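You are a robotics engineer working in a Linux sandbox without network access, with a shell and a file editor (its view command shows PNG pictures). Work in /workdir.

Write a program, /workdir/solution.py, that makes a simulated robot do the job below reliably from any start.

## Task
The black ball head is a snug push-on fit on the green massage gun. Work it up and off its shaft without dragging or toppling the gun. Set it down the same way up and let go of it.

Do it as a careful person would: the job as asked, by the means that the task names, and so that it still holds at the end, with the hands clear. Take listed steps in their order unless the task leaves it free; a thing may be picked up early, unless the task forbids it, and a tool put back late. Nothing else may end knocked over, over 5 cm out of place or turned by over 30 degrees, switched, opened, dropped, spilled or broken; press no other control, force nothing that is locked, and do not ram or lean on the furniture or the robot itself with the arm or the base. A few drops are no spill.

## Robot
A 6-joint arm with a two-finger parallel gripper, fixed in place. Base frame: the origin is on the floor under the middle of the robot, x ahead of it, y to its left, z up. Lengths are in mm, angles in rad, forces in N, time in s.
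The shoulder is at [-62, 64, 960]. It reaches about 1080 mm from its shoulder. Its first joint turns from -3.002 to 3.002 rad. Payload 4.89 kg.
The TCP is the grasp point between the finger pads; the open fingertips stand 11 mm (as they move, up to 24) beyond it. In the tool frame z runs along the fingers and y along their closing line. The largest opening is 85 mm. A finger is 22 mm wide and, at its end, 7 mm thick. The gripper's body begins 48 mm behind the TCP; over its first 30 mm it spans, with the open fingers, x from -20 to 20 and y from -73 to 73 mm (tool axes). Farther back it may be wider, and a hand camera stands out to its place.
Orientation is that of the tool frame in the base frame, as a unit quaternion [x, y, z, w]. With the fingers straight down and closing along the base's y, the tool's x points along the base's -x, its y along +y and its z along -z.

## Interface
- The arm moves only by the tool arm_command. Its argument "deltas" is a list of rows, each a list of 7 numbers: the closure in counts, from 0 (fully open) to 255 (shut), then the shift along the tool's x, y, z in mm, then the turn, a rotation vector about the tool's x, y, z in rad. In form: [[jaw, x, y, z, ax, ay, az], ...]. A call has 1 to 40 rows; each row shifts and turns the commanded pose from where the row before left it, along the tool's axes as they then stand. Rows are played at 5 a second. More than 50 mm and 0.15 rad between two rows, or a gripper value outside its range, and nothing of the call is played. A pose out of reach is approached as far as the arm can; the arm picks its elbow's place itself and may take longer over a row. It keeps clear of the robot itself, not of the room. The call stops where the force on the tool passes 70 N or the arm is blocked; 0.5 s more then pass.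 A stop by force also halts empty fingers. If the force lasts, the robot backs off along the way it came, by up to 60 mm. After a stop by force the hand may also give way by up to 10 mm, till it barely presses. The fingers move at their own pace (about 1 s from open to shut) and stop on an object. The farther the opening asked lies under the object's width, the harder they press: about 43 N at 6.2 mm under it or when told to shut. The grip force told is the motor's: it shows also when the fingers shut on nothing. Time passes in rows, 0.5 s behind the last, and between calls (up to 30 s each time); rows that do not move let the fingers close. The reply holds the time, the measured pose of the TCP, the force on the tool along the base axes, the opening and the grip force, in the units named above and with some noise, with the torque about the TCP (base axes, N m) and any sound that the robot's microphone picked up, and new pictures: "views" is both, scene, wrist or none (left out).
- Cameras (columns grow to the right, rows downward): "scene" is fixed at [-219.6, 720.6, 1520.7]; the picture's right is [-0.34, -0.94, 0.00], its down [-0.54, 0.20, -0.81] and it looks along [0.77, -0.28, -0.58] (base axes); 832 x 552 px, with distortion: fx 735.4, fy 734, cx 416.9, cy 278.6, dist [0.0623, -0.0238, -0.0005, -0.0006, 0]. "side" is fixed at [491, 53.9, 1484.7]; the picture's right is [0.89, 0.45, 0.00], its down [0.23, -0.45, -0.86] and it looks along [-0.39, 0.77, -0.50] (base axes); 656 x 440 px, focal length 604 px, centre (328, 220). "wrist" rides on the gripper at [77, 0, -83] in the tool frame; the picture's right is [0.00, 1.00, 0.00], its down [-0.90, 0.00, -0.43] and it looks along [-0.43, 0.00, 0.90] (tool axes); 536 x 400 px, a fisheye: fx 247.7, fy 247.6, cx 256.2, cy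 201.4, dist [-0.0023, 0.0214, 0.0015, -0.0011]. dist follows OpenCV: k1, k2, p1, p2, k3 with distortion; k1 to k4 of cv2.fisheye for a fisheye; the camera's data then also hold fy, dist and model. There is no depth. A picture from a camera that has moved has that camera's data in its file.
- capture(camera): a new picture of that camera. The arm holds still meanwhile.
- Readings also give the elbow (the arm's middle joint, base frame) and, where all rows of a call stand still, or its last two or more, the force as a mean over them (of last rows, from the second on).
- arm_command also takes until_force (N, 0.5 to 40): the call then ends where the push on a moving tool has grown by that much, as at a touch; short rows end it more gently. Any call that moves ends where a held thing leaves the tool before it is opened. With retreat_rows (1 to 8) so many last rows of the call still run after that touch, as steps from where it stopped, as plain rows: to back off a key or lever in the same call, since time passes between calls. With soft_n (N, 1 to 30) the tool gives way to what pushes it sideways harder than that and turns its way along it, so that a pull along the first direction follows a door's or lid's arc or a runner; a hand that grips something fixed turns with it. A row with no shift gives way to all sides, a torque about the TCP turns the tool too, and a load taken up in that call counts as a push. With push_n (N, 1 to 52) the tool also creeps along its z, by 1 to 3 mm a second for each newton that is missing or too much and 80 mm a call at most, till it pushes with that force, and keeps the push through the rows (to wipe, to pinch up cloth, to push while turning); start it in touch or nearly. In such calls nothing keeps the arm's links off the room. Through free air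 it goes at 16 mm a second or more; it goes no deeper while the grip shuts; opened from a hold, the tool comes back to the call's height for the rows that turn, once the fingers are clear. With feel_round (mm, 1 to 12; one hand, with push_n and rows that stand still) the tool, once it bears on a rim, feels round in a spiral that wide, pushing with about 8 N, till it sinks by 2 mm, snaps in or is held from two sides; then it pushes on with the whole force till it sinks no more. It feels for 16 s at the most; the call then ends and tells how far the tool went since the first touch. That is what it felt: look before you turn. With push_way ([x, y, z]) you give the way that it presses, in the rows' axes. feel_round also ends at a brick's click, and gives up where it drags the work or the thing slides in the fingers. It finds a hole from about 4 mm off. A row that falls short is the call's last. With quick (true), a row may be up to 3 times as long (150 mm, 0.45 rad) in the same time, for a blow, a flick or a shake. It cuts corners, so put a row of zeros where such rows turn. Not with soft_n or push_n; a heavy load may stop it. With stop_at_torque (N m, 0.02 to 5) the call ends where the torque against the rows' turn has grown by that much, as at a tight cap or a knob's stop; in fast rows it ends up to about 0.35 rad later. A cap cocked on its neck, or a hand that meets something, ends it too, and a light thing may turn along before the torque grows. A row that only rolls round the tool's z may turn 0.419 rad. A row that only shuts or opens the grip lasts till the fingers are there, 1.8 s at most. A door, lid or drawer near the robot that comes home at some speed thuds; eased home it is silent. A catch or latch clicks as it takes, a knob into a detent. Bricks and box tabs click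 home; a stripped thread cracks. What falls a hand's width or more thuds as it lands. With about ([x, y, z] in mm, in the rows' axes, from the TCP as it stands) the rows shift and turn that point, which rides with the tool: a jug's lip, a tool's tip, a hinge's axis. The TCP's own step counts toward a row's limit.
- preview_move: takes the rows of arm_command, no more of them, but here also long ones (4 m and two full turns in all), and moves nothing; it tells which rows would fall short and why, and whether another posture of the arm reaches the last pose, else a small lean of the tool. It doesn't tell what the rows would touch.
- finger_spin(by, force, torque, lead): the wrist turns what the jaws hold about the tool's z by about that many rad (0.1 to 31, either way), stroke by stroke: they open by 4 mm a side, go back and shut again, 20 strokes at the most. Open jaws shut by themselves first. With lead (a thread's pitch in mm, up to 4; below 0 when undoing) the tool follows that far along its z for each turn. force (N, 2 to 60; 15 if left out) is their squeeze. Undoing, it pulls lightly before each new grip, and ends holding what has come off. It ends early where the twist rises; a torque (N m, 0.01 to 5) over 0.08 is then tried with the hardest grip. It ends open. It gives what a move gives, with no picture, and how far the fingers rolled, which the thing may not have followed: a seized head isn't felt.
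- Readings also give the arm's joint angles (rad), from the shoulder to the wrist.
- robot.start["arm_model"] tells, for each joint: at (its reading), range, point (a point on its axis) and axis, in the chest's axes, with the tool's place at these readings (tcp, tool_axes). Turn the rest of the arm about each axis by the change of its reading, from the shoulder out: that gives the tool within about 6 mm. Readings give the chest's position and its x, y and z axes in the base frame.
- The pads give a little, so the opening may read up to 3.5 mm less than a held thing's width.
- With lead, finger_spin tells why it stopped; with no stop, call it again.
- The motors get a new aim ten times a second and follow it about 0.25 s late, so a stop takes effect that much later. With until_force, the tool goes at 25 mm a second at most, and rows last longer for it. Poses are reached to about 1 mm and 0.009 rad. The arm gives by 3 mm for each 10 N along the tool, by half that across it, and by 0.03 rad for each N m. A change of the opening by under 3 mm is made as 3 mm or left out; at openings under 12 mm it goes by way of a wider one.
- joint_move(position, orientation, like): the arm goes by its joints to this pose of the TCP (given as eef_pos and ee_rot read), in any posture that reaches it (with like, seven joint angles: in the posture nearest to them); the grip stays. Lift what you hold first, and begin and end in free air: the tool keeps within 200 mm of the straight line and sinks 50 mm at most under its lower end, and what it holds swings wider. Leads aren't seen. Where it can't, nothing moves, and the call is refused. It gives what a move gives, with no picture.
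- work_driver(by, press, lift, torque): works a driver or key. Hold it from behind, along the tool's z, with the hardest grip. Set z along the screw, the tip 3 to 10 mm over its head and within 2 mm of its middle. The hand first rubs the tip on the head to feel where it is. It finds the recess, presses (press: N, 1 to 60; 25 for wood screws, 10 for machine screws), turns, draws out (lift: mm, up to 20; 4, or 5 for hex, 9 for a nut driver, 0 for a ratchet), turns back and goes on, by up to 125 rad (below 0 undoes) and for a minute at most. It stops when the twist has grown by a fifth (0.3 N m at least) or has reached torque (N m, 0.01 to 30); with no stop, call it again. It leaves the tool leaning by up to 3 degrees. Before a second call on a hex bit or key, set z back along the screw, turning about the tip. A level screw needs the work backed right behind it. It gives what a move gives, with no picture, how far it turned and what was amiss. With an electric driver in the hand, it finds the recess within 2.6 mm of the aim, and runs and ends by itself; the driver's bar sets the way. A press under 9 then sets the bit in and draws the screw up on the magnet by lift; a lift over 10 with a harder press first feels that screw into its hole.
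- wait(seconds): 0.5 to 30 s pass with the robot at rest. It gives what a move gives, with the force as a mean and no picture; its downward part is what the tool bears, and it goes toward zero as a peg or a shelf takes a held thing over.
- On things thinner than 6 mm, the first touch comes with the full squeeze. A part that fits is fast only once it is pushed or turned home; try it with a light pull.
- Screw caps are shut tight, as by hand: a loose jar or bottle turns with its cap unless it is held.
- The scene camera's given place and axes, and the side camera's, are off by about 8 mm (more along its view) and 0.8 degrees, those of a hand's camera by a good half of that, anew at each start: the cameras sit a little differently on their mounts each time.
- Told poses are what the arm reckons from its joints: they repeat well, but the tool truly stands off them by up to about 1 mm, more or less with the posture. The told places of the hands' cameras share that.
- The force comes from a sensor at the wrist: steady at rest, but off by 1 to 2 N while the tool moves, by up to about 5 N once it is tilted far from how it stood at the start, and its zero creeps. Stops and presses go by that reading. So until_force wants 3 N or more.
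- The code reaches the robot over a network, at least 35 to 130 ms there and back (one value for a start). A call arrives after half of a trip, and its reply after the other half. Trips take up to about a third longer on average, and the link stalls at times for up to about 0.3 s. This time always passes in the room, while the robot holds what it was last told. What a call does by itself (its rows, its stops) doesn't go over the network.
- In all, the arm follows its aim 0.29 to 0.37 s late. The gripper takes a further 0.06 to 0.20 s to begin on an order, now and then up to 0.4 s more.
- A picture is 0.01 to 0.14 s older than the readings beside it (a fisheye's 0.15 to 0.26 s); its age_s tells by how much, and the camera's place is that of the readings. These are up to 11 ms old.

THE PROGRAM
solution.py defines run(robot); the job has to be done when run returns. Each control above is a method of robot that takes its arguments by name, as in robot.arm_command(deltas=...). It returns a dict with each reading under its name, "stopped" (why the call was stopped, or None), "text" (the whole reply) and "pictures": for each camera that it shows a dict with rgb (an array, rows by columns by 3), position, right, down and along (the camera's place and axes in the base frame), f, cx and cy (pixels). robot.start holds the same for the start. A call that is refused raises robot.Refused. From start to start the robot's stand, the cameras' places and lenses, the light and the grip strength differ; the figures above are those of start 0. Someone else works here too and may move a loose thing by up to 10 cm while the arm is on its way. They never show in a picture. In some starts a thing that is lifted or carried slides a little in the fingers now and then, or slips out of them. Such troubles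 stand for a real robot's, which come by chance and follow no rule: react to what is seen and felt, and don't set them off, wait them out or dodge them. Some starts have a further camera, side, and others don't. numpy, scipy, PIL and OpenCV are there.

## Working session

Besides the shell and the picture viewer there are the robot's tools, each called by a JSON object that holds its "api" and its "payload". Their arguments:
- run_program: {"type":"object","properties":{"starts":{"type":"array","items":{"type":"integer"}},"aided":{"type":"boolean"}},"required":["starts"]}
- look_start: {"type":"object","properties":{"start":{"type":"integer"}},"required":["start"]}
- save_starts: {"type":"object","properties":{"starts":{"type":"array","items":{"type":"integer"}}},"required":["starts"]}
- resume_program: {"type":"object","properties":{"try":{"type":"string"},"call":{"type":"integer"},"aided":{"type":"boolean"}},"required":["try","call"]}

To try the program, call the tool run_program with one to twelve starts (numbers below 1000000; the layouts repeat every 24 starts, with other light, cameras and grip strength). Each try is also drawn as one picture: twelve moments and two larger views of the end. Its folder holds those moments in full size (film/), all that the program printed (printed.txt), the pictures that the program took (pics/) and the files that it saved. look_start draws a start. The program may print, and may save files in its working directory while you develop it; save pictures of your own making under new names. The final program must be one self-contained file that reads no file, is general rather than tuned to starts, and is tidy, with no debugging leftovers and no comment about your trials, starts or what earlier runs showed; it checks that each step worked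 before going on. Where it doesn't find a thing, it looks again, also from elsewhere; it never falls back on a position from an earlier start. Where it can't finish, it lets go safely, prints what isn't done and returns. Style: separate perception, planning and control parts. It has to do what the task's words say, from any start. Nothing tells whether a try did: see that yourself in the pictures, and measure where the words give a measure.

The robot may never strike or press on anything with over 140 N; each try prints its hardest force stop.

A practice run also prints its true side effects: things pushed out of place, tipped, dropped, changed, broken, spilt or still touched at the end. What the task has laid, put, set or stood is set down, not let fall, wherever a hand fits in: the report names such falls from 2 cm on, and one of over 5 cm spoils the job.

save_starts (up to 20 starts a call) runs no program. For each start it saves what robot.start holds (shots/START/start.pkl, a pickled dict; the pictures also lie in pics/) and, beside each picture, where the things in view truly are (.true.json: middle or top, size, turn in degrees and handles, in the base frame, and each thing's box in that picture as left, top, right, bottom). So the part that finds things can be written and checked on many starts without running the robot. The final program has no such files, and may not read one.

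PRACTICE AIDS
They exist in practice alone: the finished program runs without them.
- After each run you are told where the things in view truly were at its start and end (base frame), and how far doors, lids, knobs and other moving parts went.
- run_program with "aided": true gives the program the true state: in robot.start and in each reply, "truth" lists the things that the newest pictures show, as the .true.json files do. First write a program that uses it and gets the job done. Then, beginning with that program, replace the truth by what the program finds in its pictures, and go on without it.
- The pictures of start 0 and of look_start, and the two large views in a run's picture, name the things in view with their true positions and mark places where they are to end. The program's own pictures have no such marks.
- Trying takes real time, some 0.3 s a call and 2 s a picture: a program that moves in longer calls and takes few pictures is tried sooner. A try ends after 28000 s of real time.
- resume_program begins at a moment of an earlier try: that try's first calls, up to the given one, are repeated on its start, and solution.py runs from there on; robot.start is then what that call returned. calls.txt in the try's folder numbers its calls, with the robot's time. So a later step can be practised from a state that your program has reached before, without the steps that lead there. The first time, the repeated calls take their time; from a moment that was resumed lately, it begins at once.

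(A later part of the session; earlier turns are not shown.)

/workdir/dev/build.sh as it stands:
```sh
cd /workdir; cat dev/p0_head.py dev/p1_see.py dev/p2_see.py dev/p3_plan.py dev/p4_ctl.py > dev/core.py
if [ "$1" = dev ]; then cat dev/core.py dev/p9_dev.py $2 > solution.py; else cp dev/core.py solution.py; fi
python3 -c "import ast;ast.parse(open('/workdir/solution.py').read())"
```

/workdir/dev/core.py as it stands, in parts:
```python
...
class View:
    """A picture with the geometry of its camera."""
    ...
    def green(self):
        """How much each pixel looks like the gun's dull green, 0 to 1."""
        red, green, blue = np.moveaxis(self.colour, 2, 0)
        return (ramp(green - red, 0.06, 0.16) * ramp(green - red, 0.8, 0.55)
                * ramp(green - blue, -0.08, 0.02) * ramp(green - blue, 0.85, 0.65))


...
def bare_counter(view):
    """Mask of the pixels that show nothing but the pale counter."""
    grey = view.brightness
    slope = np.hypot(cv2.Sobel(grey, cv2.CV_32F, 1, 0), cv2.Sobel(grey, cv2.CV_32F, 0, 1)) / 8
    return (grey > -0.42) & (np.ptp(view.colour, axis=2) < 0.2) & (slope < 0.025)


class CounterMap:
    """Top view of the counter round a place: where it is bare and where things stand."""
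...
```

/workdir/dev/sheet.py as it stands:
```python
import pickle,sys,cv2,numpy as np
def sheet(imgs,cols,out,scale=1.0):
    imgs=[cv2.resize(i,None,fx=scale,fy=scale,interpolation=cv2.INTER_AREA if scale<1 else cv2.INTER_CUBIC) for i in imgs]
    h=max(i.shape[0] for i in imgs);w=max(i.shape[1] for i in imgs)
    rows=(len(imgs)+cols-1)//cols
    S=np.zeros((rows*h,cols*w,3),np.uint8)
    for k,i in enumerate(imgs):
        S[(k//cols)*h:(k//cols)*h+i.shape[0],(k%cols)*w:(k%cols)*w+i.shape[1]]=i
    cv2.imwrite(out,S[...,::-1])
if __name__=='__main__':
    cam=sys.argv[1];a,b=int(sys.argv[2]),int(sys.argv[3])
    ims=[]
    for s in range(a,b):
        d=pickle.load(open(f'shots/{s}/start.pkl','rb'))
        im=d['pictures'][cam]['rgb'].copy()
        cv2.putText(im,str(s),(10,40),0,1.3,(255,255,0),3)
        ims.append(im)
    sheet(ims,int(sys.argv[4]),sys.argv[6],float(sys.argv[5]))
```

```bash
cd /workdir; grep '##' runs/007_start1/log.txt; echo; cut -c1-200 runs/007_start15/log.txt | grep -v capture
```

```text
## sight 0.29 0.65 [ 281.4  795.2 1010.4]
## sight 0.71 0.93 [ 276.2  793.7 1010.8]
## sight 0.70 0.88 [ 278.1  799.8 1010.5]
## sight 0.30 0.71 [ 280.1  795.4 1012.2]
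## calib [ 276.9  796.6 1014.4] 0.17 [2.9 1.4 1.2] [-1.3  1.3  0.1]
## at 0.74 [ 277.7  798.3 1014.7] [ 277.9  798.9 1014.4]
## gripped 0.33 [ 273.8  785.7 1018.3] [ 275.7  791.8 1014.4]
## rock 2.54 0.95 9.48
## rock 4.62 1.18 11.53
## rock 3.26 0.59 13.11
## lifted 0.31 [ -3.3 -18.    8.8]
## spot [292.9 700.6 860.4]
## over True 0.56 [-0.1  0.1  5.4]
## low 0.38 [-7.3 -9.6 12.4]
## stand 0.38 [-7.4 -9.  12.7] 24.30
## left 0.86 [-0.5 -0.4 29.5]

  1 arm13 t=4.2 p=[197.4,758.1,1157.2] F=[0.2,-0.18,0.29] w=85.3 g=0.2  |ston[206,762,978]n-0.0 |head[206,762,1009]y-39t0 | gun[227,808,915]y156t0 
## sight 0.20 0.83 [ 213.   765.6 1006.2]
  3 arm13 t=8.0 p=[212.6,765.5,1091.2] F=[0.35,-0.1,0.5] w=85.3 g=0.0  |ston[206,762,978]n-0.0 |head[206,762,1009]y-39t0 | gun[227,808,915]y156t0 
## sight 0.44 0.88 [ 211.2  756.1 1007.6]
  5 arm24 t=13.9 p=[211.6,756.3,1093.8] F=[0.25,0.08,-0.11] w=85.3 g=0.0  |ston[206,762,978]n-0.0 |head[206,762,1009]y-39t0 | gun[227,808,915]y156t0 
## sight 0.47 0.92 [ 203.4  768.3 1007.7]
  7 arm13 t=17.7 p=[203.6,768.9,1068.6] F=[0.34,-0.44,-0.16] w=85.3 g=0.2  |ston[206,762,978]n-0.0 |head[206,762,1009]y-39t0 | gun[227,808,915]y156t0 
## sight 0.15 0.88 [ 212.4  766.8 1009.6]
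## calib [ 206.4  761.5 1013.3] 0.16 [ 4.1 -2.2 -3.7] [-0.1  5.4  0.4]
  9 arm1 t=19.2 p=[203.2,746.0,1065.0] F=[0.8,-0.2,-1.3] w=85.3 g=0.0  |ston[206,762,978]n-0.0 |head[206,762,1009]y-39t0 | gun[227,808,915]y156t0 
 10 arm14 t=22.8 p=[206.8,762.5,1012.3] F=[0.58,-0.61,-0.07] w=85.3 g=0.1  |ston[206,762,978]n-0.0 |head[206,762,1009]y-39t0 | gun[227,808,915]y156t0 
## at 0.79 [ 206.8  763.2 1012.6] [ 206.5  761.9 1013.3]
 12 arm8 t=26.4 p=[206.5,762.4,1012.6] F=[0.09,-0.72,0.1] w=43.3 g=41.0  |ston[206,762,978]n-0.0 |head[206,762,1009]y-39t0 | gun[227,808,915]y156t0 
## gripped 0.35 [ 203.3  749.5 1016.7] [ 204.6  755.  1013.3]
 14 arm8 t=29.0 p=[206.5,762.6,1018.7] F=[-0.42,-0.4,-2.02] w=43.3 g=41.9  |ston[206,762,984]n6.3 |head[206,762,1016]y-39t0 | gun[227,808,915]y156t0 
 15 arm5 t=30.8 p=[206.6,762.6,1019.6] F=[0.1,-0.56,-1.64] w=43.3 g=40.8  |ston[206,762,985]n7.1 |head[206,762,1017]y-39t0 | gun[227,808,915]y156t0 
 16 arm5 t=32.6 p=[206.5,762.4,1020.2] F=[-0.08,-0.79,-1.36] w=43.3 g=41.3  |ston[206,762,986]n7.9 |head[206,762,1017]y-39t0 | gun[227,808,915]y156t0 
 17 arm5 t=34.4 p=[206.5,762.5,1020.4] F=[-0.03,-0.65,-2.84] w=43.3 g=41.1  |ston[206,762,986]n8.0 |head[206,762,1017]y-39t0 | gun[227,808,915]y156t0 
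 18 arm20 t=39.2 p=[206.6,762.5,1020.9] F=[0.76,-0.62,-1.12] w=43.3 g=41.8  |ston[206,762,984]n6.5 |head[206,762,1018]y-39t0 | gun[227,808,915]y156t0 
## rock 2.94 1.22 8.68
 19 arm5 t=41.0 p=[206.6,762.5,1022.2] F=[0.48,-0.44,-0.74] w=43.3 g=40.8  |ston[206,762,986]n7.7 |head[207,762,1019]y-39t0 | gun[227,808,915]y156t0 
 20 arm5 t=42.8 p=[206.7,762.6,1022.4] F=[0.54,-0.48,-1.98] w=43.3 g=41.9  |ston[207,762,986]n8.0 |head[207,762,1019]y-39t0 | gun[227,808,915]y156t0 
 21 arm5 t=44.6 p=[206.7,762.7,1022.5] F=[0.49,-0.4,-2.16] w=43.3 g=41.6  |ston[207,762,986]n8.0 |head[207,762,1019]y-39t0 | gun[227,808,915]y156t0 
 22 arm20 t=49.4 p=[206.7,762.5,1023.7] F=[-0.11,-0.73,-1.08] w=43.3 g=41.7  |ston[206,762,978]n-0.0 |head[206,762,1021]y-39t0 | gun[227,808,915]y156t0 
## rock 2.26 1.18 11.22
 23 arm5 t=51.2 p=[206.8,762.6,1024.6] F=[-0.12,-0.46,-0.9] w=43.3 g=41.4  |ston[206,762,978]n-0.0 |head[206,762,1022]y-39t0 | gun[227,808,915]y156t0 
 24 arm5 t=53.0 p=[206.7,762.6,1025.9] F=[-0.06,-0.7,-1.0] w=43.3 g=41.3  |ston[206,762,978]n-0.0 |head[206,762,1023]y-39t0 | gun[227,808,915]y156t0 
 25 arm5 t=54.8 p=[206.6,762.7,1026.6] F=[-0.34,-0.68,-1.15] w=43.3 g=41.5  |ston[206,762,978]n-0.0 |head[206,762,1024]y-39t0 | gun[227,808,915]y156t0 
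 26 arm5 t=56.5 p=[206.6,762.6,1027.5] F=[-0.4,-0.66,-0.9] w=43.3 g=41.2  |ston[206,762,978]n-0.0 |head[206,762,1024]y-39t0 | gun[227,808,915]y156t0 
 27 arm5 t=58.4 p=[206.7,762.8,1028.5] F=[0.0,-0.47,-0.7] w=43.3 g=41.3  |ston[206,762,978]n-0.0 |head[206,762,1025]y-39t0 | gun[227,808,915]y156t0 
 28 arm5 t=60.1 p=[206.7,762.7,1029.8] F=[0.26,-0.5,-0.72] w=43.3 g=41.4  |ston[206,762,978]n-0.0 |head[206,762,1027]y-39t0 | gun[227,808,915]y156t0 
 29 arm5 t=61.9 p=[206.7,762.6,1030.8] F=[0.43,-0.3,-1.1] w=43.3 g=41.5  |ston[206,762,978]n-0.0 |head[206,762,1028]y-39t0 | gun[227,808,915]y156t0 
 30 arm5 t=63.7 p=[206.8,762.7,1031.7] F=[0.21,-0.3,-1.22] w=43.3 g=41.9  |ston[206,762,978]n-0.0 |head[206,762,1029]y-39t0 | gun[227,808,915]y156t0 
 31 arm5 t=65.5 p=[206.6,762.6,1032.6] F=[0.06,-0.08,-0.97] w=43.3 g=41.7  |ston[206,762,978]n-0.0 |head[206,762,1029]y-39t0 | gun[227,808,915]y156t0 
 32 arm5 t=67.3 p=[206.7,762.8,1033.5] F=[0.38,-0.21,-0.54] w=43.3 g=41.0  |ston[206,762,978]n-0.0 |head[206,762,1030]y-39t0 | gun[227,808,915]y156t0 
 33 arm5 t=69.1 p=[206.7,762.7,1034.3] F=[-0.2,-0.41,-0.54] w=43.3 g=41.9  |ston[206,762,978]n-0.0 |head[206,762,1031]y-39t0 | gun[227,808,915]y156t0 
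 34 arm5 t=70.9 p=[206.8,762.8,1035.3] F=[0.19,-0.86,-0.62] w=43.3 g=42.0  |ston[206,762,978]n-0.0 |head[206,762,1032]y-39t0 | gun[227,808,915]y156t0 
 35 arm5 t=72.7 p=[206.9,762.9,1037.0] F=[0.32,-1.14,-0.83] w=43.3 g=41.5  |ston[206,762,978]n-0.0 |head[207,762,1034]y-39t0 | gun[227,808,915]y156t0 
 36 arm4 t=74.3 p=[206.8,762.6,1051.6] F=[0.19,-0.48,-1.29] w=43.3 g=41.9  |ston[206,762,978]n-0.0 |head[206,762,1048]y-39t0 | gun[227,808,915]y156t0 
## lifted 0.54 [ 0.4  0.7 -0.2]
## spot [230.4 673.5 859.3]
 38 arm8 t=76.9 p=[230.4,673.9,1051.8] F=[0.26,-0.29,-0.65] w=43.3 g=41.4  |ston[206,762,978]n-0.0 |head[230,673,1049]y-51t0 | gun[227,808,915]y156t0 
## over True 0.62 [0.2 0.3 0.1]
 40 arm11 t=80.1 p=[230.6,674.2,918.1] F=[0.1,-0.1,-0.25] w=43.3 g=42.1  |ston[206,762,978]n-0.0 |head[230,673,915]y-50t0 | gun[227,808,915]y156t0 
## low 0.68 [ 0.4  0.2 -0.1]
 42 arm36 t=87.5 p=[230.6,673.4,889.9] F=[0.1,-0.2,0.9] w=43.3 g=41.2 stopped in row 33: the force on the tool changed b |ston[206,762,978]n-0.0 |head[230,673,887]y-50t0 | gun[227,808,915]y156t0 
 43 arm4 t=89.1 p=[230.6,673.4,889.9] F=[0.14,-0.38,0.52] w=43.3 g=41.6  |ston[206,762,978]n-0.0 |head[230,673,887]y-50t0 | gun[227,808,915]y156t0 
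## stand 0.68 [0.3 0.5 0.3] 30.58
 45 arm8 t=92.2 p=[230.6,673.4,889.9] F=[0.21,-0.35,0.41] w=64.9 g=0.1  |ston[206,762,978]n-0.0 |head[230,673,887]y-51t0 | gun[227,808,915]y156t0 
 46 arm9 t=94.7 p=[223.9,656.7,947.7] F=[0.31,-0.75,-0.7] w=64.9 g=0.0  |ston[206,762,978]n-0.0 |head[230,673,887]y-51t0 | gun[227,808,915]y156t0 
## left 0.89 [ 1.   1.4 29.1]
 48 arm7 t=97.2 p=[223.5,656.6,1047.7] F=[0.35,-0.43,-0.51] w=84.8 g=0.0  |ston[206,762,978]n-0.0 |head[230,673,887]y-51t0 | gun[227,808,915]y156t0 
```

View /workdir/runs/007_start15/film.png

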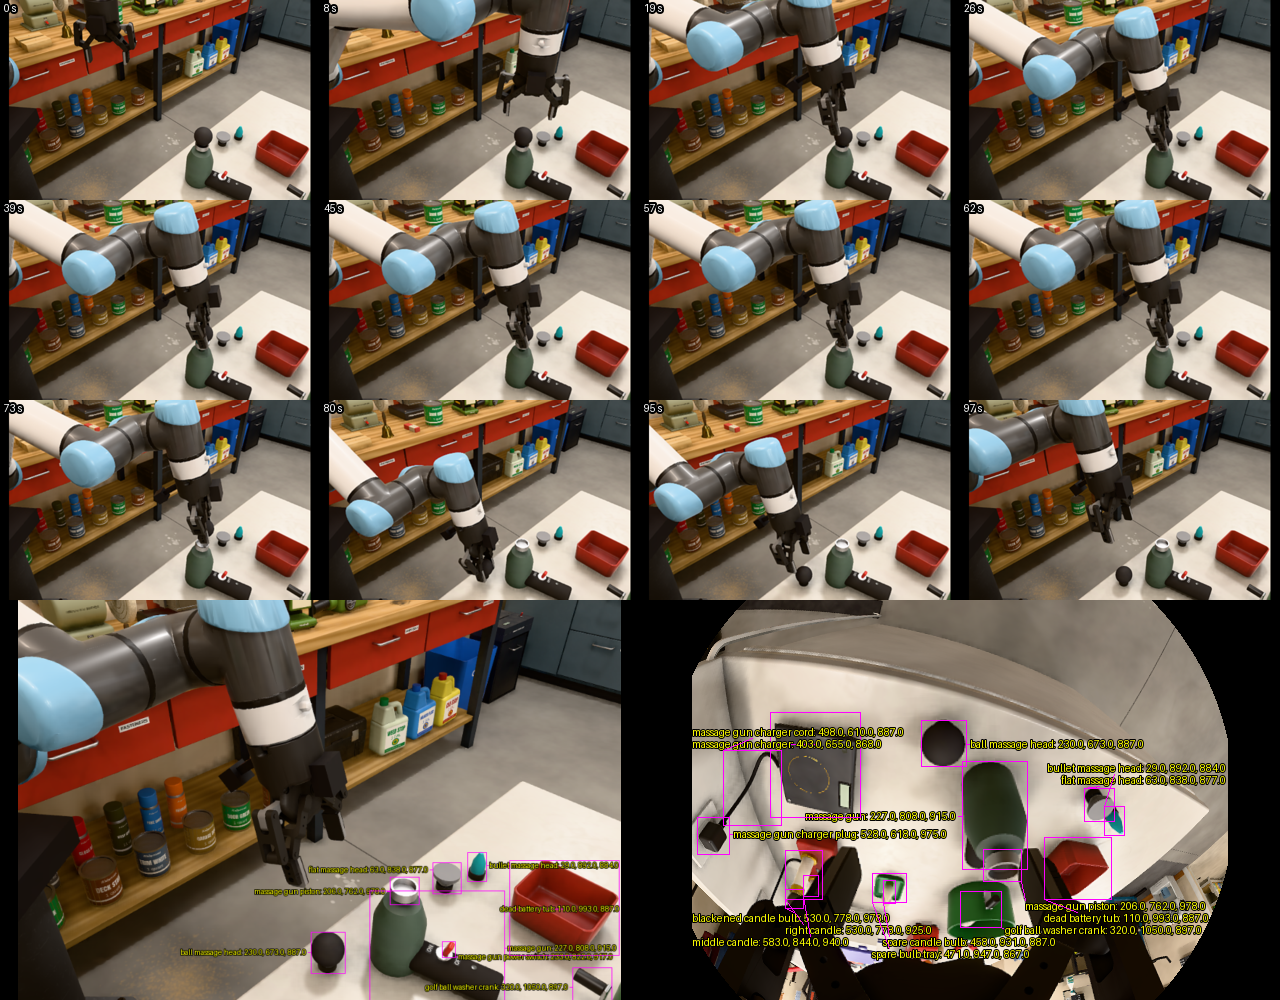

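```bash
cd /workdir; cut -c1-200 runs/007_start1/log.txt | grep -v capture | sed -n '10,60p' | awk 'NR<16 || NR>26' | cut -c1-170; cat > dev/t_map.py <<'E'
import pickle,sys
sys.path.insert(0,'dev')
from sheet import sheet
exec(open('dev/core.py').read())
ims=[]
for run in sys.argv[1:]:
    rec=pickle.load(open(f'runs/{run}/rec.pkl','rb'))
    pics=[l['pictures']['wrist'] for n,k,l in rec if n=='capture']
    vs=[View(p) for p in pics[:4]]
    c=np.array([t for t in rec[0][2]['truth'] if 'piston' in t['name']][0]['centre']);c[2]=860
    for v in (vs[0],vs[1],vs[3]):
        im=v.rgb.copy();b=bare_counter(v);im[b]=im[b]*[1,0.7,1];g=v.green();im[...,1]=np.maximum(im[...,1],g*200)
        ims.append(im.astype(np.uint8))
    m=CounterMap(vs,c)
    im=np.dstack([np.clip(m.to_thing*3,0,255),np.clip(m.to_edge*2,0,255),(m.to_thing==0)*255]).astype(np.uint8)
    ims.append(cv2.resize(im,(400,400),interpolation=0))
sheet(ims,4,'dev/a.png',0.9)
E
python3 dev/t_map.py 007_start1 007_start15
```

```text
  9 arm1 t=20.4 p=[273.4,781.4,1064.0] F=[-0.1,-0.3,0.0] w=85.2 g=0.1  |ston[277,797,978]n-0.0 |head[277,797,1009]y-48t0 | gun[304,839,915]y147t0 
 10 arm13 t=23.7 p=[276.7,796.7,1012.0] F=[-0.14,-0.72,-0.55] w=85.2 g=0.0  |ston[277,797,978]n-0.0 |head[277,797,1009]y-48t0 | gun[304,839,915]y147t0 
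## at 0.74 [ 277.7  798.3 1014.7] [ 277.9  798.9 1014.4]
 12 arm8 t=26.8 p=[276.9,797.3,1012.1] F=[-0.67,-0.9,-0.3] w=43.2 g=40.0  |ston[277,797,978]n-0.0 |head[277,797,1009]y-48t0 | gun[304,839,915]y147t0 
## gripped 0.33 [ 273.8  785.7 1018.3] [ 275.7  791.8 1014.4]
 14 arm8 t=29.3 p=[277.1,797.1,1018.2] F=[-0.9,-1.0,-1.37] w=43.2 g=40.2  |ston[277,797,984]n6.0 |head[277,797,1015]y-48t0 | gun[304,839,915]y147t0 
 15 arm5 t=30.9 p=[277.3,797.2,1019.4] F=[-0.82,-0.99,-1.1] w=43.2 g=40.7  |ston[277,797,985]n7.2 |head[277,797,1017]y-48t0 | gun[304,839,915]y147t0 
 16 arm5 t=32.6 p=[277.2,797.2,1020.0] F=[-0.84,-0.84,-1.11] w=43.2 g=40.4  |ston[277,797,986]n8.0 |head[277,797,1017]y-48t0 | gun[304,839,915]y147t0 
 17 arm5 t=34.3 p=[277.2,797.4,1020.1] F=[-0.68,-0.64,-2.84] w=43.2 g=40.4  |ston[277,797,986]n8.0 |head[277,797,1017]y-48t0 | gun[304,839,915]y147t0 
 18 arm20 t=38.9 p=[278.1,797.0,1021.2] F=[0.21,-0.23,-1.25] w=43.2 g=40.4  |ston[278,797,985]n6.9 |head[278,797,1018]y-48t0 | gun[304,839,915]y147t1 
## rock 2.54 0.95 9.48
 19 arm5 t=40.6 p=[277.9,797.1,1021.8] F=[-0.05,-0.36,-0.89] w=43.2 g=39.8  |ston[278,797,986]n7.6 |head[278,797,1019]y-48t0 | gun[304,839,915]y147t1 
 20 arm5 t=42.2 p=[277.4,797.3,1022.3] F=[0.27,-0.43,-4.92] w=43.2 g=40.1  |ston[277,797,986]n8.0 |head[277,797,1020]y-48t0 | gun[304,839,915]y147t1 
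 21 arm20 t=46.9 p=[277.6,797.2,1023.6] F=[0.67,-0.63,-1.48] w=43.2 g=40.1  |ston[277,797,986]n7.7 |head[277,797,1021]y-48t0 | gun[304,839,915]y148t1 
## rock 4.62 1.18 11.53
 32 arm5 t=68.1 p=[277.6,796.8,1033.4] F=[-0.57,-0.41,-0.94] w=43.2 g=40.3  |ston[276,795,978]n-0.0 |head[277,796,1031]y-48t0 | gun[303,838,915]y148t0 
 33 arm5 t=69.7 p=[277.6,796.8,1034.5] F=[-0.6,-0.51,-1.07] w=43.2 g=40.1  |ston[276,795,978]n-0.0 |head[277,796,1032]y-48t0 | gun[303,838,915]y148t0 
 34 arm5 t=71.4 p=[277.8,796.8,1035.2] F=[-0.55,-0.45,-1.11] w=43.2 g=39.9  |ston[276,795,978]n-0.0 |head[277,797,1033]y-48t0 | gun[303,838,915]y148t0 
 35 arm5 t=73.0 p=[277.8,796.9,1037.0] F=[-0.6,-0.37,-0.97] w=43.2 g=40.4  |ston[276,795,978]n-0.0 |head[277,797,1034]y-48t0 | gun[303,838,915]y148t0 
 36 arm5 t=74.7 p=[277.7,797.0,1037.8] F=[-0.64,-0.47,-0.82] w=43.2 g=40.6  |ston[276,795,978]n-0.0 |head[277,797,1035]y-48t0 | gun[303,838,915]y148t0 
 37 arm4 t=76.1 p=[277.7,797.0,1052.7] F=[-0.58,-0.51,-0.84] w=43.2 g=40.0  |ston[276,795,978]n-0.0 |head[277,797,1050]y-48t0 | gun[303,838,915]y148t0 
## lifted 0.31 [ -3.3 -18.    8.8]
## spot [292.9 700.6 860.4]
 39 arm8 t=78.5 p=[293.3,699.7,1052.9] F=[-0.59,-0.82,-1.06] w=43.2 g=40.1  |ston[276,795,978]n-0.0 |head[292,699,1053]y-70t1 | gun[303,838,915]y148t0 
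## over True 0.56 [-0.1  0.1  5.4]
 41 arm12 t=81.7 p=[293.2,700.1,916.9] F=[-0.26,-0.21,-0.7] w=43.2 g=39.7  |ston[276,795,978]n-0.0 |head[291,697,922]y-70t2 | gun[303,838,915]y148t0 
## low 0.38 [-7.3 -9.6 12.4]
 43 arm36 t=89.7 p=[292.3,699.4,884.7] F=[-0.2,-0.5,3.5] w=43.2 g=40.3  |ston[276,795,978]n-0.0 |head[290,697,889]y-70t2 | gun[303,838,915]y148t0 
 44 arm4 t=91.1 p=[292.3,699.4,884.7] F=[-0.28,-0.71,3.33] w=43.2 g=39.4  |ston[276,795,978]n-0.0 |head[290,697,889]y-70t2 | gun[303,838,915]y148t0 
## stand 0.38 [-7.4 -9.  12.7] 24.30
 46 arm8 t=94.3 p=[292.3,699.4,884.8] F=[-0.29,-0.46,-0.72] w=64.8 g=0.0  |ston[276,795,978]n-0.0 |head[290,698,887]y-71t0 | gun[303,838,915]y148t0 
 47 arm9 t=96.8 p=[281.3,685.4,940.2] F=[-0.2,-0.66,-1.01] w=64.8 g=0.0  |ston[276,795,978]n-0.0 |head[290,698,887]y-71t0 | gun[303,838,915]y148t0 
## left 0.86 [-0.5 -0.4 29.5]
 49 arm7 t=98.9 p=[281.4,685.5,1040.1] F=[-0.64,-0.33,-0.58] w=84.8 g=0.1  |ston[276,795,978]n-0.0 |head[290,698,887]y-71t0 | gun[303,838,915]y148t0 
```

View /workdir/dev/a.png

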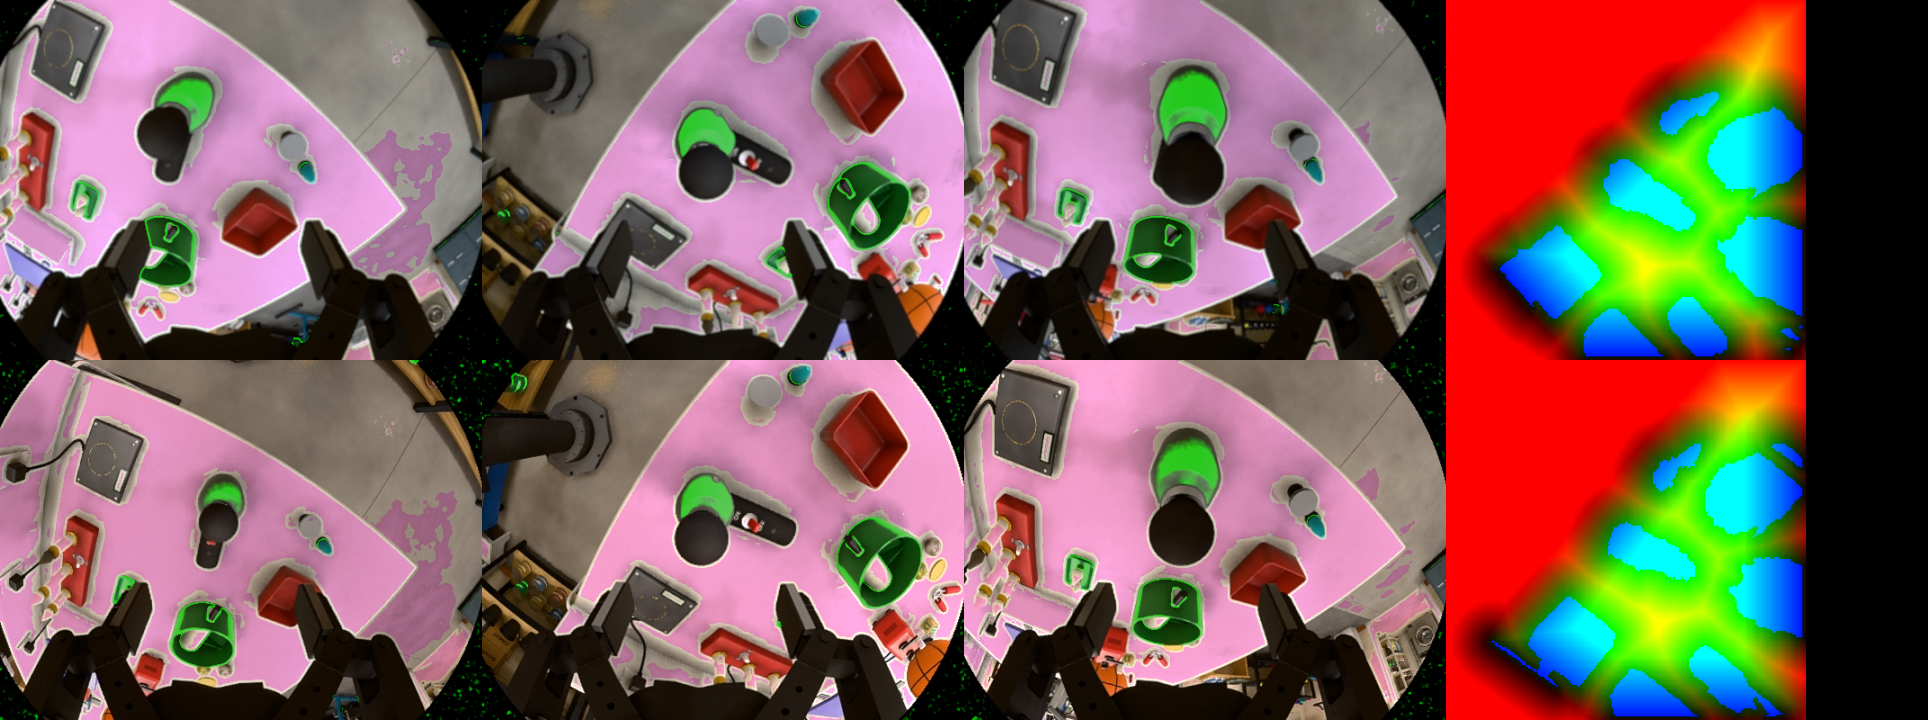

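```bash
cd /workdir; sed -i 's/^GRIP_DEPTH = 2.0 .*/GRIP_DEPTH = -3.0                   # the TCP goes this far past the middle of the ball/' dev/p0_head.py; sh dev/build.sh dev; cat > dev/t_hand.py <<'E'
import pickle,sys
sys.path.insert(0,'dev')
from sheet import sheet
exec(open('dev/core.py').read())
ims=[]
for run in sys.argv[1:]:
    rec=pickle.load(open(f'runs/{run}/rec.pkl','rb'))
    pics=[l['pictures']['wrist'] for n,k,l in rec if n=='capture']
    for p in pics[4:10]:
        ims.append(((p['rgb'][180:380,170:350]/255.)**0.5*255).astype(np.uint8))
sheet(ims,6,'dev/a.png',1.6)
E
python3 dev/t_hand.py 007_start1 007_start15
```

```text
(no output)
```

View /workdir/dev/a.png

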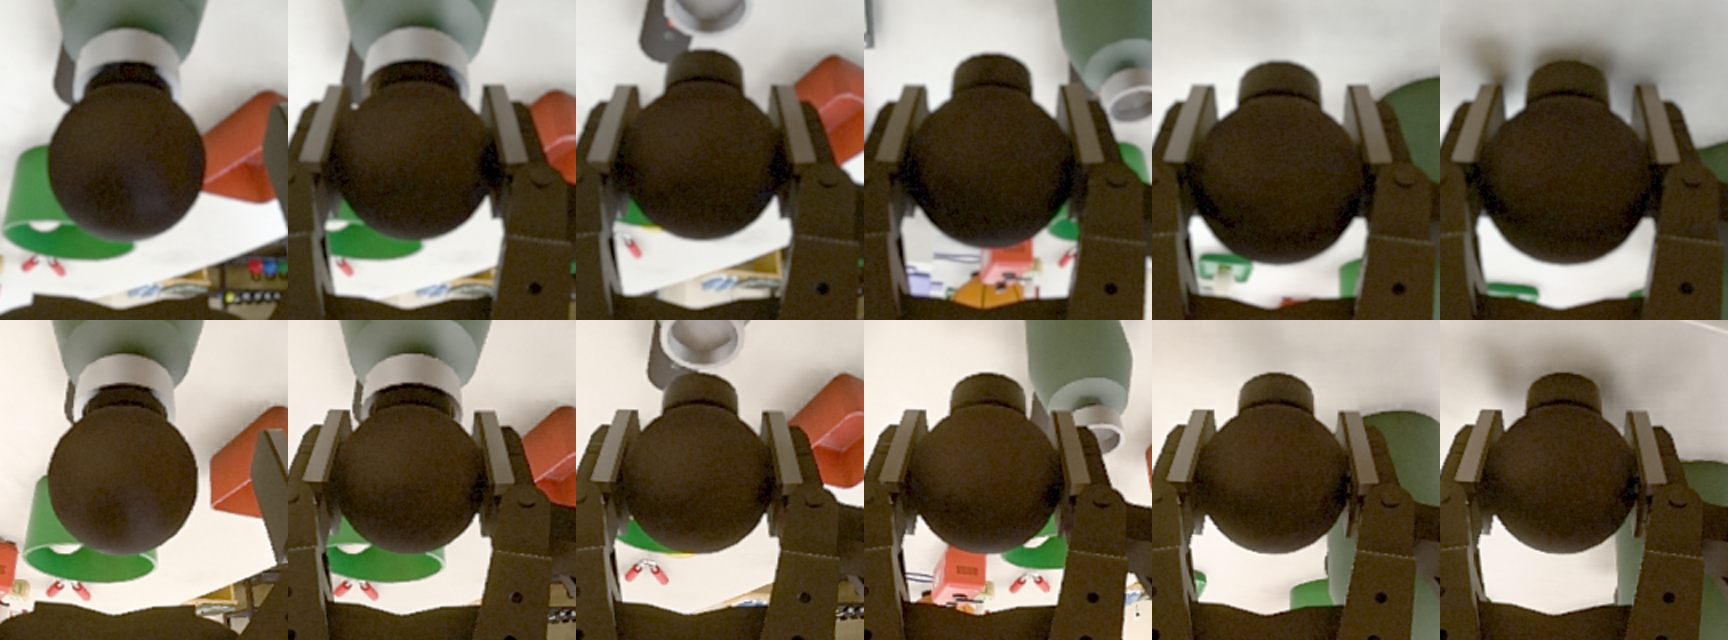

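{"api": "run_program", "payload": {"starts": [5,6,7,8,9,10,11,12], "aided": true}}

```text
start 5: the program ran to its end; ended at 97 s after 50 calls; force stops 0; side effects: none; picture: runs/008_start5/film.png
truly, at the start (base frame, mm): massage gun piston middle [310.0, 728.0, 978.0], slid to -0.0 (shut 0.0, open 8.0); flat massage head middle [151.0, 692.0, 877.0], turned 2.0 degrees; bullet massage head middle [90.0, 710.0, 884.0], turned 2.0 degrees; ball massage head middle [310.0, 728.0, 1009.0], turned 2.0 degrees; massage gun middle [295.0, 776.0, 915.0], turned -163.0 degrees; dead battery tub middle [85.0, 839.0, 887.0], turned -88.0 degrees; massage gun power switch middle [290.0, 791.0, 917.0], turned to -0.0 degrees (shut 0.0, open 36.0)
truly, at the end (base frame, mm): massage gun piston middle [310.0, 728.0, 978.0], slid to -0.0 (shut 0.0, open 8.0); ball massage head middle [381.0, 681.0, 887.0], turned 36.0 degrees; massage gun middle [295.0, 776.0, 915.0], turned -163.0 degrees; massage gun power switch middle [290.0, 791.0, 917.0], turned to -0.0 degrees (shut 0.0, open 36.0); massage gun charger middle [528.0, 776.0, 868.0], turned -88.0 degrees; flat massage head middle [151.0, 692.0, 877.0], turned 2.0 degrees; massage gun charger plug middle [646.0, 831.0, 975.0], turned -88.0 degrees; massage gun charger cord middle [629.0, 805.0, 887.0]; blackened candle bulb middle [543.0, 952.0, 978.0], turned 2.0 degrees; bullet massage head middle [90.0, 710.0, 884.0], turned 2.0 degrees; right candle middle [543.0, 952.0, 925.0], turned to -0.0 degrees (shut -6.0, open 6.0); dead battery tub middle [85.0, 839.0, 887.0], turned -88.0 degrees; spare candle bulb middle [388.0, 1021.0, 887.0], turned 2.0 degrees; middle candle middle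 [540.0, 1037.0, 940.0], turned to -0.0 degrees (shut -6.0, open 6.0); spare bulb tray middle [388.0, 1041.0, 867.0], turned -88.0 degrees; golf ball washer crank middle [206.0, 1020.0, 897.0], turned to 0.0 degrees (shut 0.0, open 360.0)
truly, parts that move: massage gun piston slides from 0 (shut) to 8 (open) mm: -0 at the start, -0 to 8 on the way, -0 at the end; massage gun power switch turns from 0 (shut) to 36 (open) degrees: -0 at the start, -0 to -0 on the way, -0 at the end; right candle turns from -6 (shut) to 6 (open) degrees: -0 at the start, -0 to -0 on the way, -0 at the end; golf ball washer crank turns from 0 (shut) to 360 (open) degrees: 0 at the start, 0 to 0 on the way, 0 at the end; window candle bridge power switch turns from 0 (shut) to 36 (open) degrees: -0 at the start, -0 to -0 on the way, -0 at the end; middle candle turns from -6 (shut) to 6 (open) degrees: -0 at the start, -0 to -0 on the way, -0 at the end

start 6: the program ran to its end; ended at 106 s after 51 calls; force stops 0; side effects: none; picture: runs/008_start6/film.png
truly, at the start (base frame, mm): massage gun piston middle [283.0, 700.0, 978.0], slid to -0.0 (shut 0.0, open 8.0)
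truly, at the end (base frame, mm): massage gun piston middle [284.0, 700.0, 978.0], slid to -0.0 (shut 0.0, open 8.0); ball massage head middle [468.0, 764.0, 887.0], turned -69.0 degrees; blackened candle bulb middle [606.0, 674.0, 978.0], turned -46.0 degrees; massage gun power switch middle [318.0, 756.0, 917.0], turned to -0.0 degrees (shut 0.0, open 36.0); right candle middle [606.0, 674.0, 925.0], turned to -0.0 degrees (shut -6.0, open 6.0); spare candle bulb middle [555.0, 835.0, 887.0], turned -46.0 degrees; candle bulb middle [667.0, 732.0, 1008.0], turned -46.0 degrees; massage gun middle [310.0, 743.0, 915.0], turned 149.0 degrees; window candle bridge power switch middle [616.0, 728.0, 902.0], turned to -0.0 degrees (shut 0.0, open 36.0); middle candle middle [667.0, 732.0, 940.0], turned to -0.0 degrees (shut -6.0, open 6.0); spare candle bulb middle [584.0, 863.0, 887.0], turned -46.0 degrees; spare bulb tray middle [570.0, 849.0, 867.0], turned -136.0 degrees; massage gun charger middle [464.0, 569.0, 868.0], turned -136.0 degrees; window candle bridge middle [659.0, 741.0, 875.0], turned -136.0 degrees; golf ball washer crank middle [434.0, 971.0, 897.0], turned to 0.0 degrees (shut 0.0, open 360.0); massage gun charger plug middle [583.0, 516.0, 975.0], turned -136.0 degrees
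truly, parts that move: massage gun piston slides from 0 (shut) to 8 (open) mm: -0 at the start, -0 to 8 on the way, -0 at the end; massage gun power switch turns from 0 (shut) to 36 (open) degrees: -0 at the start, -0 to -0 on the way, -0 at the end; golf ball washer crank turns from 0 (shut) to 360 (open) degrees: 0 at the start, 0 to 0 on the way, 0 at the end; right candle turns from -6 (shut) to 6 (open) degrees: -0 at the start, -0 to -0 on the way, -0 at the end; window candle bridge power switch turns from 0 (shut) to 36 (open) degrees: -0 at the start, -0 to -0 on the way, -0 at the end; middle candle turns from -6 (shut) to 6 (open) degrees: -0 at the start, -0 to -0 on the way, -0 at the end; left candle turns from -6 (shut) to 6 (open) degrees: -0 at the start, -0 to -0 on the way, -0 at the end

start 7: the program ran to its end; ended at 93 s after 48 calls; force stops 0; side effects: none; picture: runs/008_start7/film.png
truly, at the start (base frame, mm): massage gun piston middle [252.0, 751.0, 978.0], slid to -0.0 (shut 0.0, open 8.0); ball massage head middle [252.0, 751.0, 1009.0], turned -48.0 degrees; massage gun middle [279.0, 793.0, 915.0], turned 147.0 degrees; massage gun charger middle [428.0, 613.0, 868.0], turned -138.0 degrees; massage gun charger plug middle [546.0, 557.0, 975.0], turned -138.0 degrees; massage gun power switch middle [288.0, 806.0, 917.0], turned to -0.0 degrees (shut 0.0, open 36.0)
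truly, at the end (base frame, mm): massage gun piston middle [251.0, 751.0, 978.0], slid to -0.0 (shut 0.0, open 8.0); ball massage head middle [261.0, 664.0, 887.0], turned -71.0 degrees; massage gun middle [279.0, 793.0, 915.0], turned 147.0 degrees; massage gun power switch middle [288.0, 806.0, 917.0], turned to -0.0 degrees (shut 0.0, open 36.0); massage gun charger middle [428.0, 613.0, 868.0], turned -138.0 degrees; flat massage head middle [123.0, 850.0, 877.0], turned -48.0 degrees; massage gun charger plug middle [546.0, 557.0, 975.0], turned -138.0 degrees; massage gun charger cord middle [514.0, 553.0, 887.0]; blackened candle bulb middle [573.0, 713.0, 978.0], turned -48.0 degrees; bullet massage head middle [98.0, 908.0, 884.0], turned -48.0 degrees; right candle middle [573.0, 713.0, 925.0], turned to -0.0 degrees (shut -6.0, open 6.0); window candle bridge power switch middle [586.0, 767.0, 902.0], turned to -0.0 degrees (shut 0.0, open 36.0); dead battery tub middle [195.0, 995.0, 887.0], turned -138.0 degrees; spare candle bulb middle [528.0, 877.0, 887.0], turned -48.0 degrees; candle bulb middle [637.0, 770.0, 1008.0], turned -48.0 degrees; middle candle middle [637.0, 770.0, 940.0], turned to -0.0 degrees (shut -6.0, open 6.0)
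truly, parts that move: massage gun piston slides from 0 (shut) to 8 (open) mm: -0 at the start, -0 to 8 on the way, -0 at the end; massage gun power switch turns from 0 (shut) to 36 (open) degrees: -0 at the start, -0 to -0 on the way, -0 at the end; right candle turns from -6 (shut) to 6 (open) degrees: -0 at the start, -0 to -0 on the way, -0 at the end; golf ball washer crank turns from 0 (shut) to 360 (open) degrees: 0 at the start, 0 to 0 on the way, 0 at the end; window candle bridge power switch turns from 0 (shut) to 36 (open) degrees: -0 at the start, -0 to -0 on the way, -0 at the end; middle candle turns from -6 (shut) to 6 (open) degrees: -0 at the start, -0 to -0 on the way, -0 at the end

start 8: the program ran to its end; ended at 109 s after 53 calls; force stops 0; side effects: none; picture: runs/008_start8/film.png
truly, at the start (base frame, mm): massage gun piston middle [462.0, 631.0, 978.0], slid to -0.0 (shut 0.0, open 8.0); bullet massage head middle [242.0, 646.0, 884.0], turned -7.0 degrees; flat massage head middle [299.0, 620.0, 877.0], turned -7.0 degrees
truly, at the end (base frame, mm): massage gun piston middle [462.0, 631.0, 978.0], slid to -0.0 (shut 0.0, open 8.0); ball massage head middle [574.0, 568.0, 887.0], turned 5.0 degrees; massage gun middle [455.0, 681.0, 915.0], turned -172.0 degrees; massage gun power switch middle [452.0, 696.0, 917.0], turned to -0.0 degrees (shut 0.0, open 36.0); massage gun charger middle [685.0, 646.0, 868.0], turned -97.0 degrees; massage gun charger plug middle [810.0, 682.0, 975.0], turned -97.0 degrees; massage gun charger cord middle [789.0, 659.0, 887.0]; blackened candle bulb middle [727.0, 817.0, 978.0], turned -7.0 degrees; flat massage head middle [299.0, 620.0, 877.0], turned -7.0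 degrees; right candle middle [727.0, 817.0, 925.0], turned to -0.0 degrees (shut -6.0, open 6.0); window candle bridge power switch middle [700.0, 866.0, 902.0], turned to -0.0 degrees (shut 0.0, open 36.0); bullet massage head middle [242.0, 646.0, 884.0], turned -7.0 degrees; candle bulb middle [736.0, 902.0, 1008.0], turned -7.0 degrees; spare candle bulb middle [584.0, 909.0, 887.0], turned -7.0 degrees; middle candle middle [736.0, 902.0, 940.0], turned to -0.0 degrees (shut -6.0, open 6.0); dead battery tub middle [257.0, 776.0, 887.0], turned -97.0 degrees
truly, parts that move: massage gun piston slides from 0 (shut) to 8 (open) mm: -0 at the start, -0 to 8 on the way, -0 at the end; massage gun power switch turns from 0 (shut) to 36 (open) degrees: -0 at the start, -0 to -0 on the way, -0 at the end; right candle turns from -6 (shut) to 6 (open) degrees: -0 at the start, -0 to -0 on the way, -0 at the end; golf ball washer crank turns from 0 (shut) to 360 (open) degrees: 0 at the start, 0 to 0 on the way, 0 at the end; window candle bridge power switch turns from 0 (shut) to 36 (open) degrees: -0 at the start, -0 to -0 on the way, -0 at the end; middle candle turns from -6 (shut) to 6 (open) degrees: -0 at the start, -0 to -0 on the way, -0 at the end

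start 9: the program ran to its end; ended at 102 s after 51 calls; force stops 0; side effects: none; picture: runs/008_start9/film.png
truly, at the start (base frame, mm): massage gun piston middle [365.0, 689.0, 978.0], slid to -0.0 (shut 0.0, open 8.0)
truly, at the end (base frame, mm): massage gun piston middle [363.0, 688.0, 978.0], slid to -0.0 (shut 0.0, open 8.0); ball massage head middle [565.0, 745.0, 887.0], turned -75.0 degrees; blackened candle bulb middle [683.0, 630.0, 978.0], turned -52.0 degrees; massage gun power switch middle [403.0, 741.0, 917.0], turned to -0.0 degrees (shut 0.0, open 36.0); spare candle bulb middle [648.0, 796.0, 887.0], turned -52.0 degrees; candle bulb middle [750.0, 683.0, 1008.0], turned -52.0 degrees; right candle middle [683.0, 630.0, 925.0], turned to -0.0 degrees (shut -6.0, open 6.0); window candle bridge power switch middle [699.0, 683.0, 902.0], turned to -0.0 degrees (shut 0.0, open 36.0); spare candle bulb middle [680.0, 821.0, 887.0], turned -52.0 degrees; massage gun middle [394.0, 729.0, 915.0], turned 143.0 degrees; spare bulb tray middle [664.0, 809.0, 867.0], turned -142.0 degrees; middle candle middle [750.0, 683.0, 940.0], turned to -0.0 degrees (shut -6.0, open 6.0); golf ball washer crank middle [541.0, 943.0, 897.0], turned to 0.0 degrees (shut 0.0, open 360.0); window candle bridge middle [743.0, 692.0, 875.0], turned -142.0 degrees; massage gun charger middle [532.0, 540.0, 868.0], turned -142.0 degrees; candle bulb middle [817.0, 735.0, 978.0], turned -52.0 degrees
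truly, parts that move: massage gun piston slides from 0 (shut) to 8 (open) mm: -0 at the start, -0 to 8 on the way, -0 at the end; massage gun power switch turns from 0 (shut) to 36 (open) degrees: -0 at the start, -0 to -0 on the way, -0 at the end; golf ball washer crank turns from 0 (shut) to 360 (open) degrees: 0 at the start, 0 to 0 on the way, 0 at the end; right candle turns from -6 (shut) to 6 (open) degrees: -0 at the start, -0 to -0 on the way, -0 at the end; window candle bridge power switch turns from 0 (shut) to 36 (open) degrees: -0 at the start, -0 to -0 on the way, -0 at the end; middle candle turns from -6 (shut) to 6 (open) degrees: -0 at the start, -0 to -0 on the way, -0 at the end

start 10: the program ran to its end; ended at 93 s after 46 calls; force stops 0; side effects: none; picture: runs/008_start10/film.png
truly, at the start (base frame, mm): massage gun piston middle [171.0, 801.0, 978.0], slid to -0.0 (shut 0.0, open 8.0)
truly, at the end (base frame, mm): massage gun piston middle [171.0, 801.0, 978.0], slid to -0.0 (shut 0.0, open 8.0); ball massage head middle [195.0, 711.0, 887.0], turned -6.0 degrees; massage gun middle [192.0, 847.0, 915.0], turned 155.0 degrees; massage gun power switch middle [199.0, 861.0, 917.0], turned to -0.0 degrees (shut 0.0, open 36.0); massage gun charger middle [364.0, 689.0, 868.0], turned -131.0 degrees; massage gun charger plug middle [488.0, 649.0, 975.0], turned -131.0 degrees; flat massage head middle [29.0, 883.0, 877.0], turned -41.0 degrees; massage gun charger cord middle [457.0, 641.0, 887.0]; blackened candle bulb middle [494.0, 808.0, 978.0], turned -41.0 degrees; right candle middle [494.0, 808.0, 925.0], turned to -0.0 degrees (shut -6.0, open 6.0); bullet massage head middle [-3.0, 937.0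, 884.0], turned -41.0 degrees; window candle bridge power switch middle [499.0, 863.0, 902.0], turned to -0.0 degrees (shut 0.0, open 36.0); spare candle bulb middle [427.0, 963.0, 887.0], turned -41.0 degrees; candle bulb middle [549.0, 872.0, 1008.0], turned -41.0 degrees; dead battery tub middle [81.0, 1036.0, 887.0], turned -131.0 degrees; middle candle middle [549.0, 872.0, 940.0], turned to -0.0 degrees (shut -6.0, open 6.0)
truly, parts that move: massage gun piston slides from 0 (shut) to 8 (open) mm: -0 at the start, -0 to 8 on the way, -0 at the end; massage gun power switch turns from 0 (shut) to 36 (open) degrees: -0 at the start, -0 to -0 on the way, -0 at the end; right candle turns from -6 (shut) to 6 (open) degrees: -0 at the start, -0 to -0 on the way, -0 at the end; golf ball washer crank turns from 0 (shut) to 360 (open) degrees: 0 at the start, 0 to 0 on the way, 0 at the end; window candle bridge power switch turns from 0 (shut) to 36 (open) degrees: -0 at the start, -0 to -0 on the way, -0 at the end; middle candle turns from -6 (shut) to 6 (open) degrees: -0 at the start, -0 to -0 on the way, -0 at the end

start 11: the program ran to its end; ended at 99 s after 51 calls; force stops 0; side effects: none; picture: runs/008_start11/film.png
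truly, at the start (base frame, mm): massage gun piston middle [213.0, 784.0, 978.0], slid to -0.0 (shut 0.0, open 8.0); ball massage head middle [213.0, 784.0, 1009.0], turned -42.0 degrees
truly, at the end (base frame, mm): massage gun piston middle [213.0, 784.0, 978.0], slid to -0.0 (shut 0.0, open 8.0); ball massage head middle [230.0, 689.0, 887.0], turned -53.0 degrees; massage gun middle [236.0, 829.0, 915.0], turned 153.0 degrees; massage gun power switch middle [243.0, 843.0, 917.0], turned to -0.0 degrees (shut 0.0, open 36.0); massage gun charger middle [404.0, 667.0, 868.0], turned -132.0 degrees; flat massage head middle [74.0, 869.0, 877.0], turned -42.0 degrees; massage gun charger plug middle [527.0, 624.0, 975.0], turned -132.0 degrees; massage gun charger cord middle [496.0, 617.0, 887.0]; blackened candle bulb middle [537.0, 783.0, 978.0], turned -42.0 degrees; bullet massage head middle [42.0, 923.0, 884.0], turned -42.0 degrees; right candle middle [537.0, 783.0, 925.0], turned to -0.0 degrees (shut -6.0, open 6.0); window candle bridge power switch middle [543.0, 838.0, 902.0], turned to -0.0 degrees (shut 0.0, open 36.0); dead battery tub middle [129.0, 1020.0, 887.0], turned -132.0 degrees; spare candle bulb middle [473.0, 940.0, 887.0], turned -42.0 degrees; candle bulb middle [593.0, 847.0, 1008.0], turned -42.0 degrees; middle candle middle [593.0, 847.0, 940.0], turned to -0.0 degrees (shut -6.0, open 6.0)
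truly, parts that move: massage gun piston slides from 0 (shut) to 8 (open) mm: -0 at the start, -0 to 8 on the way, -0 at the end; massage gun power switch turns from 0 (shut) to 36 (open) degrees: -0 at the start, -0 to -0 on the way, -0 at the end; golf ball washer crank turns from 0 (shut) to 360 (open) degrees: 0 at the start, 0 to 0 on the way, 0 at the end; right candle turns from -6 (shut) to 6 (open) degrees: -0 at the start, -0 to -0 on the way, -0 at the end; window candle bridge power switch turns from 0 (shut) to 36 (open) degrees: -0 at the start, -0 to -0 on the way, -0 at the end; middle candle turns from -6 (shut) to 6 (open) degrees: -0 at the start, -0 to -0 on the way, -0 at the end

start 12: the program ran to its end; ended at 99 s after 50 calls; force stops 0; side effects: none; picture: runs/008_start12/film.png
truly, at the start (base frame, mm): massage gun piston middle [209.0, 768.0, 978.0], slid to -0.0 (shut 0.0, open 8.0); ball massage head middle [209.0, 768.0, 1009.0], turned -39.0 degrees; massage gun middle [229.0, 814.0, 915.0], turned 156.0 degrees; massage gun power switch middle [235.0, 828.0, 917.0], turned to -0.0 degrees (shut 0.0, open 36.0); massage gun charger middle [405.0, 661.0, 868.0], turned -129.0 degrees; massage gun charger plug middle [530.0, 624.0, 975.0], turned -129.0 degrees; massage gun charger cord middle [500.0, 616.0, 887.0]; flat massage head middle [65.0, 845.0, 877.0], turned -39.0 degrees
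truly, at the end (base frame, mm): massage gun piston middle [208.0, 766.0, 978.0], slid to -0.0 (shut 0.0, open 8.0); ball massage head middle [385.0, 849.0, 887.0], turned -62.0 degrees; blackened candle bulb middle [532.0, 784.0, 978.0], turned -39.0 degrees; massage gun power switch middle [233.0, 827.0, 917.0], turned to -0.0 degrees (shut 0.0, open 36.0); right candle middle [532.0, 784.0, 925.0], turned to -0.0 degrees (shut -6.0, open 6.0); spare candle bulb middle [460.0, 937.0, 887.0], turned -39.0 degrees; candle bulb middle [585.0, 850.0, 1008.0], turned -39.0 degrees; window candle bridge power switch middle [535.0, 839.0, 902.0], turned to -0.0 degrees (shut 0.0, open 36.0); massage gun middle [227.0, 813.0, 915.0], turned 157.0 degrees; middle candle middle [585.0, 850.0, 940.0], turned to -0.0 degrees (shut -6.0, open 6.0); spare candle bulb middle [486.0, 969.0, 887.0], turned -39.0 degrees; spare bulb tray middle [473.0, 953.0, 867.0], turned -129.0 degrees; massage gun charger middle [405.0, 661.0, 868.0], turned -129.0 degrees; window candle bridge middle [576.0, 857.0, 875.0], turned -129.0 degrees; massage gun charger plug middle [530.0, 624.0, 975.0], turned -129.0 degrees; golf ball washer crank middle [322.0, 1056.0, 897.0], turned to 0.0 degrees (shut 0.0, open 360.0)
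truly, parts that move: massage gun piston slides from 0 (shut) to 8 (open) mm: -0 at the start, -0 to 8 on the way, -0 at the end; massage gun power switch turns from 0 (shut) to 36 (open) degrees: -0 at the start, -0 to -0 on the way, -0 at the end; golf ball washer crank turns from 0 (shut) to 360 (open) degrees: 0 at the start, 0 to 0 on the way, 0 at the end; right candle turns from -6 (shut) to 6 (open) degrees: -0 at the start, -0 to -0 on the way, -0 at the end; window candle bridge power switch turns from 0 (shut) to 36 (open) degrees: -0 at the start, -0 to -0 on the way, -0 at the end; middle candle turns from -6 (shut) to 6 (open) degrees: -0 at the start, -0 to -0 on the way, -0 at the end
```

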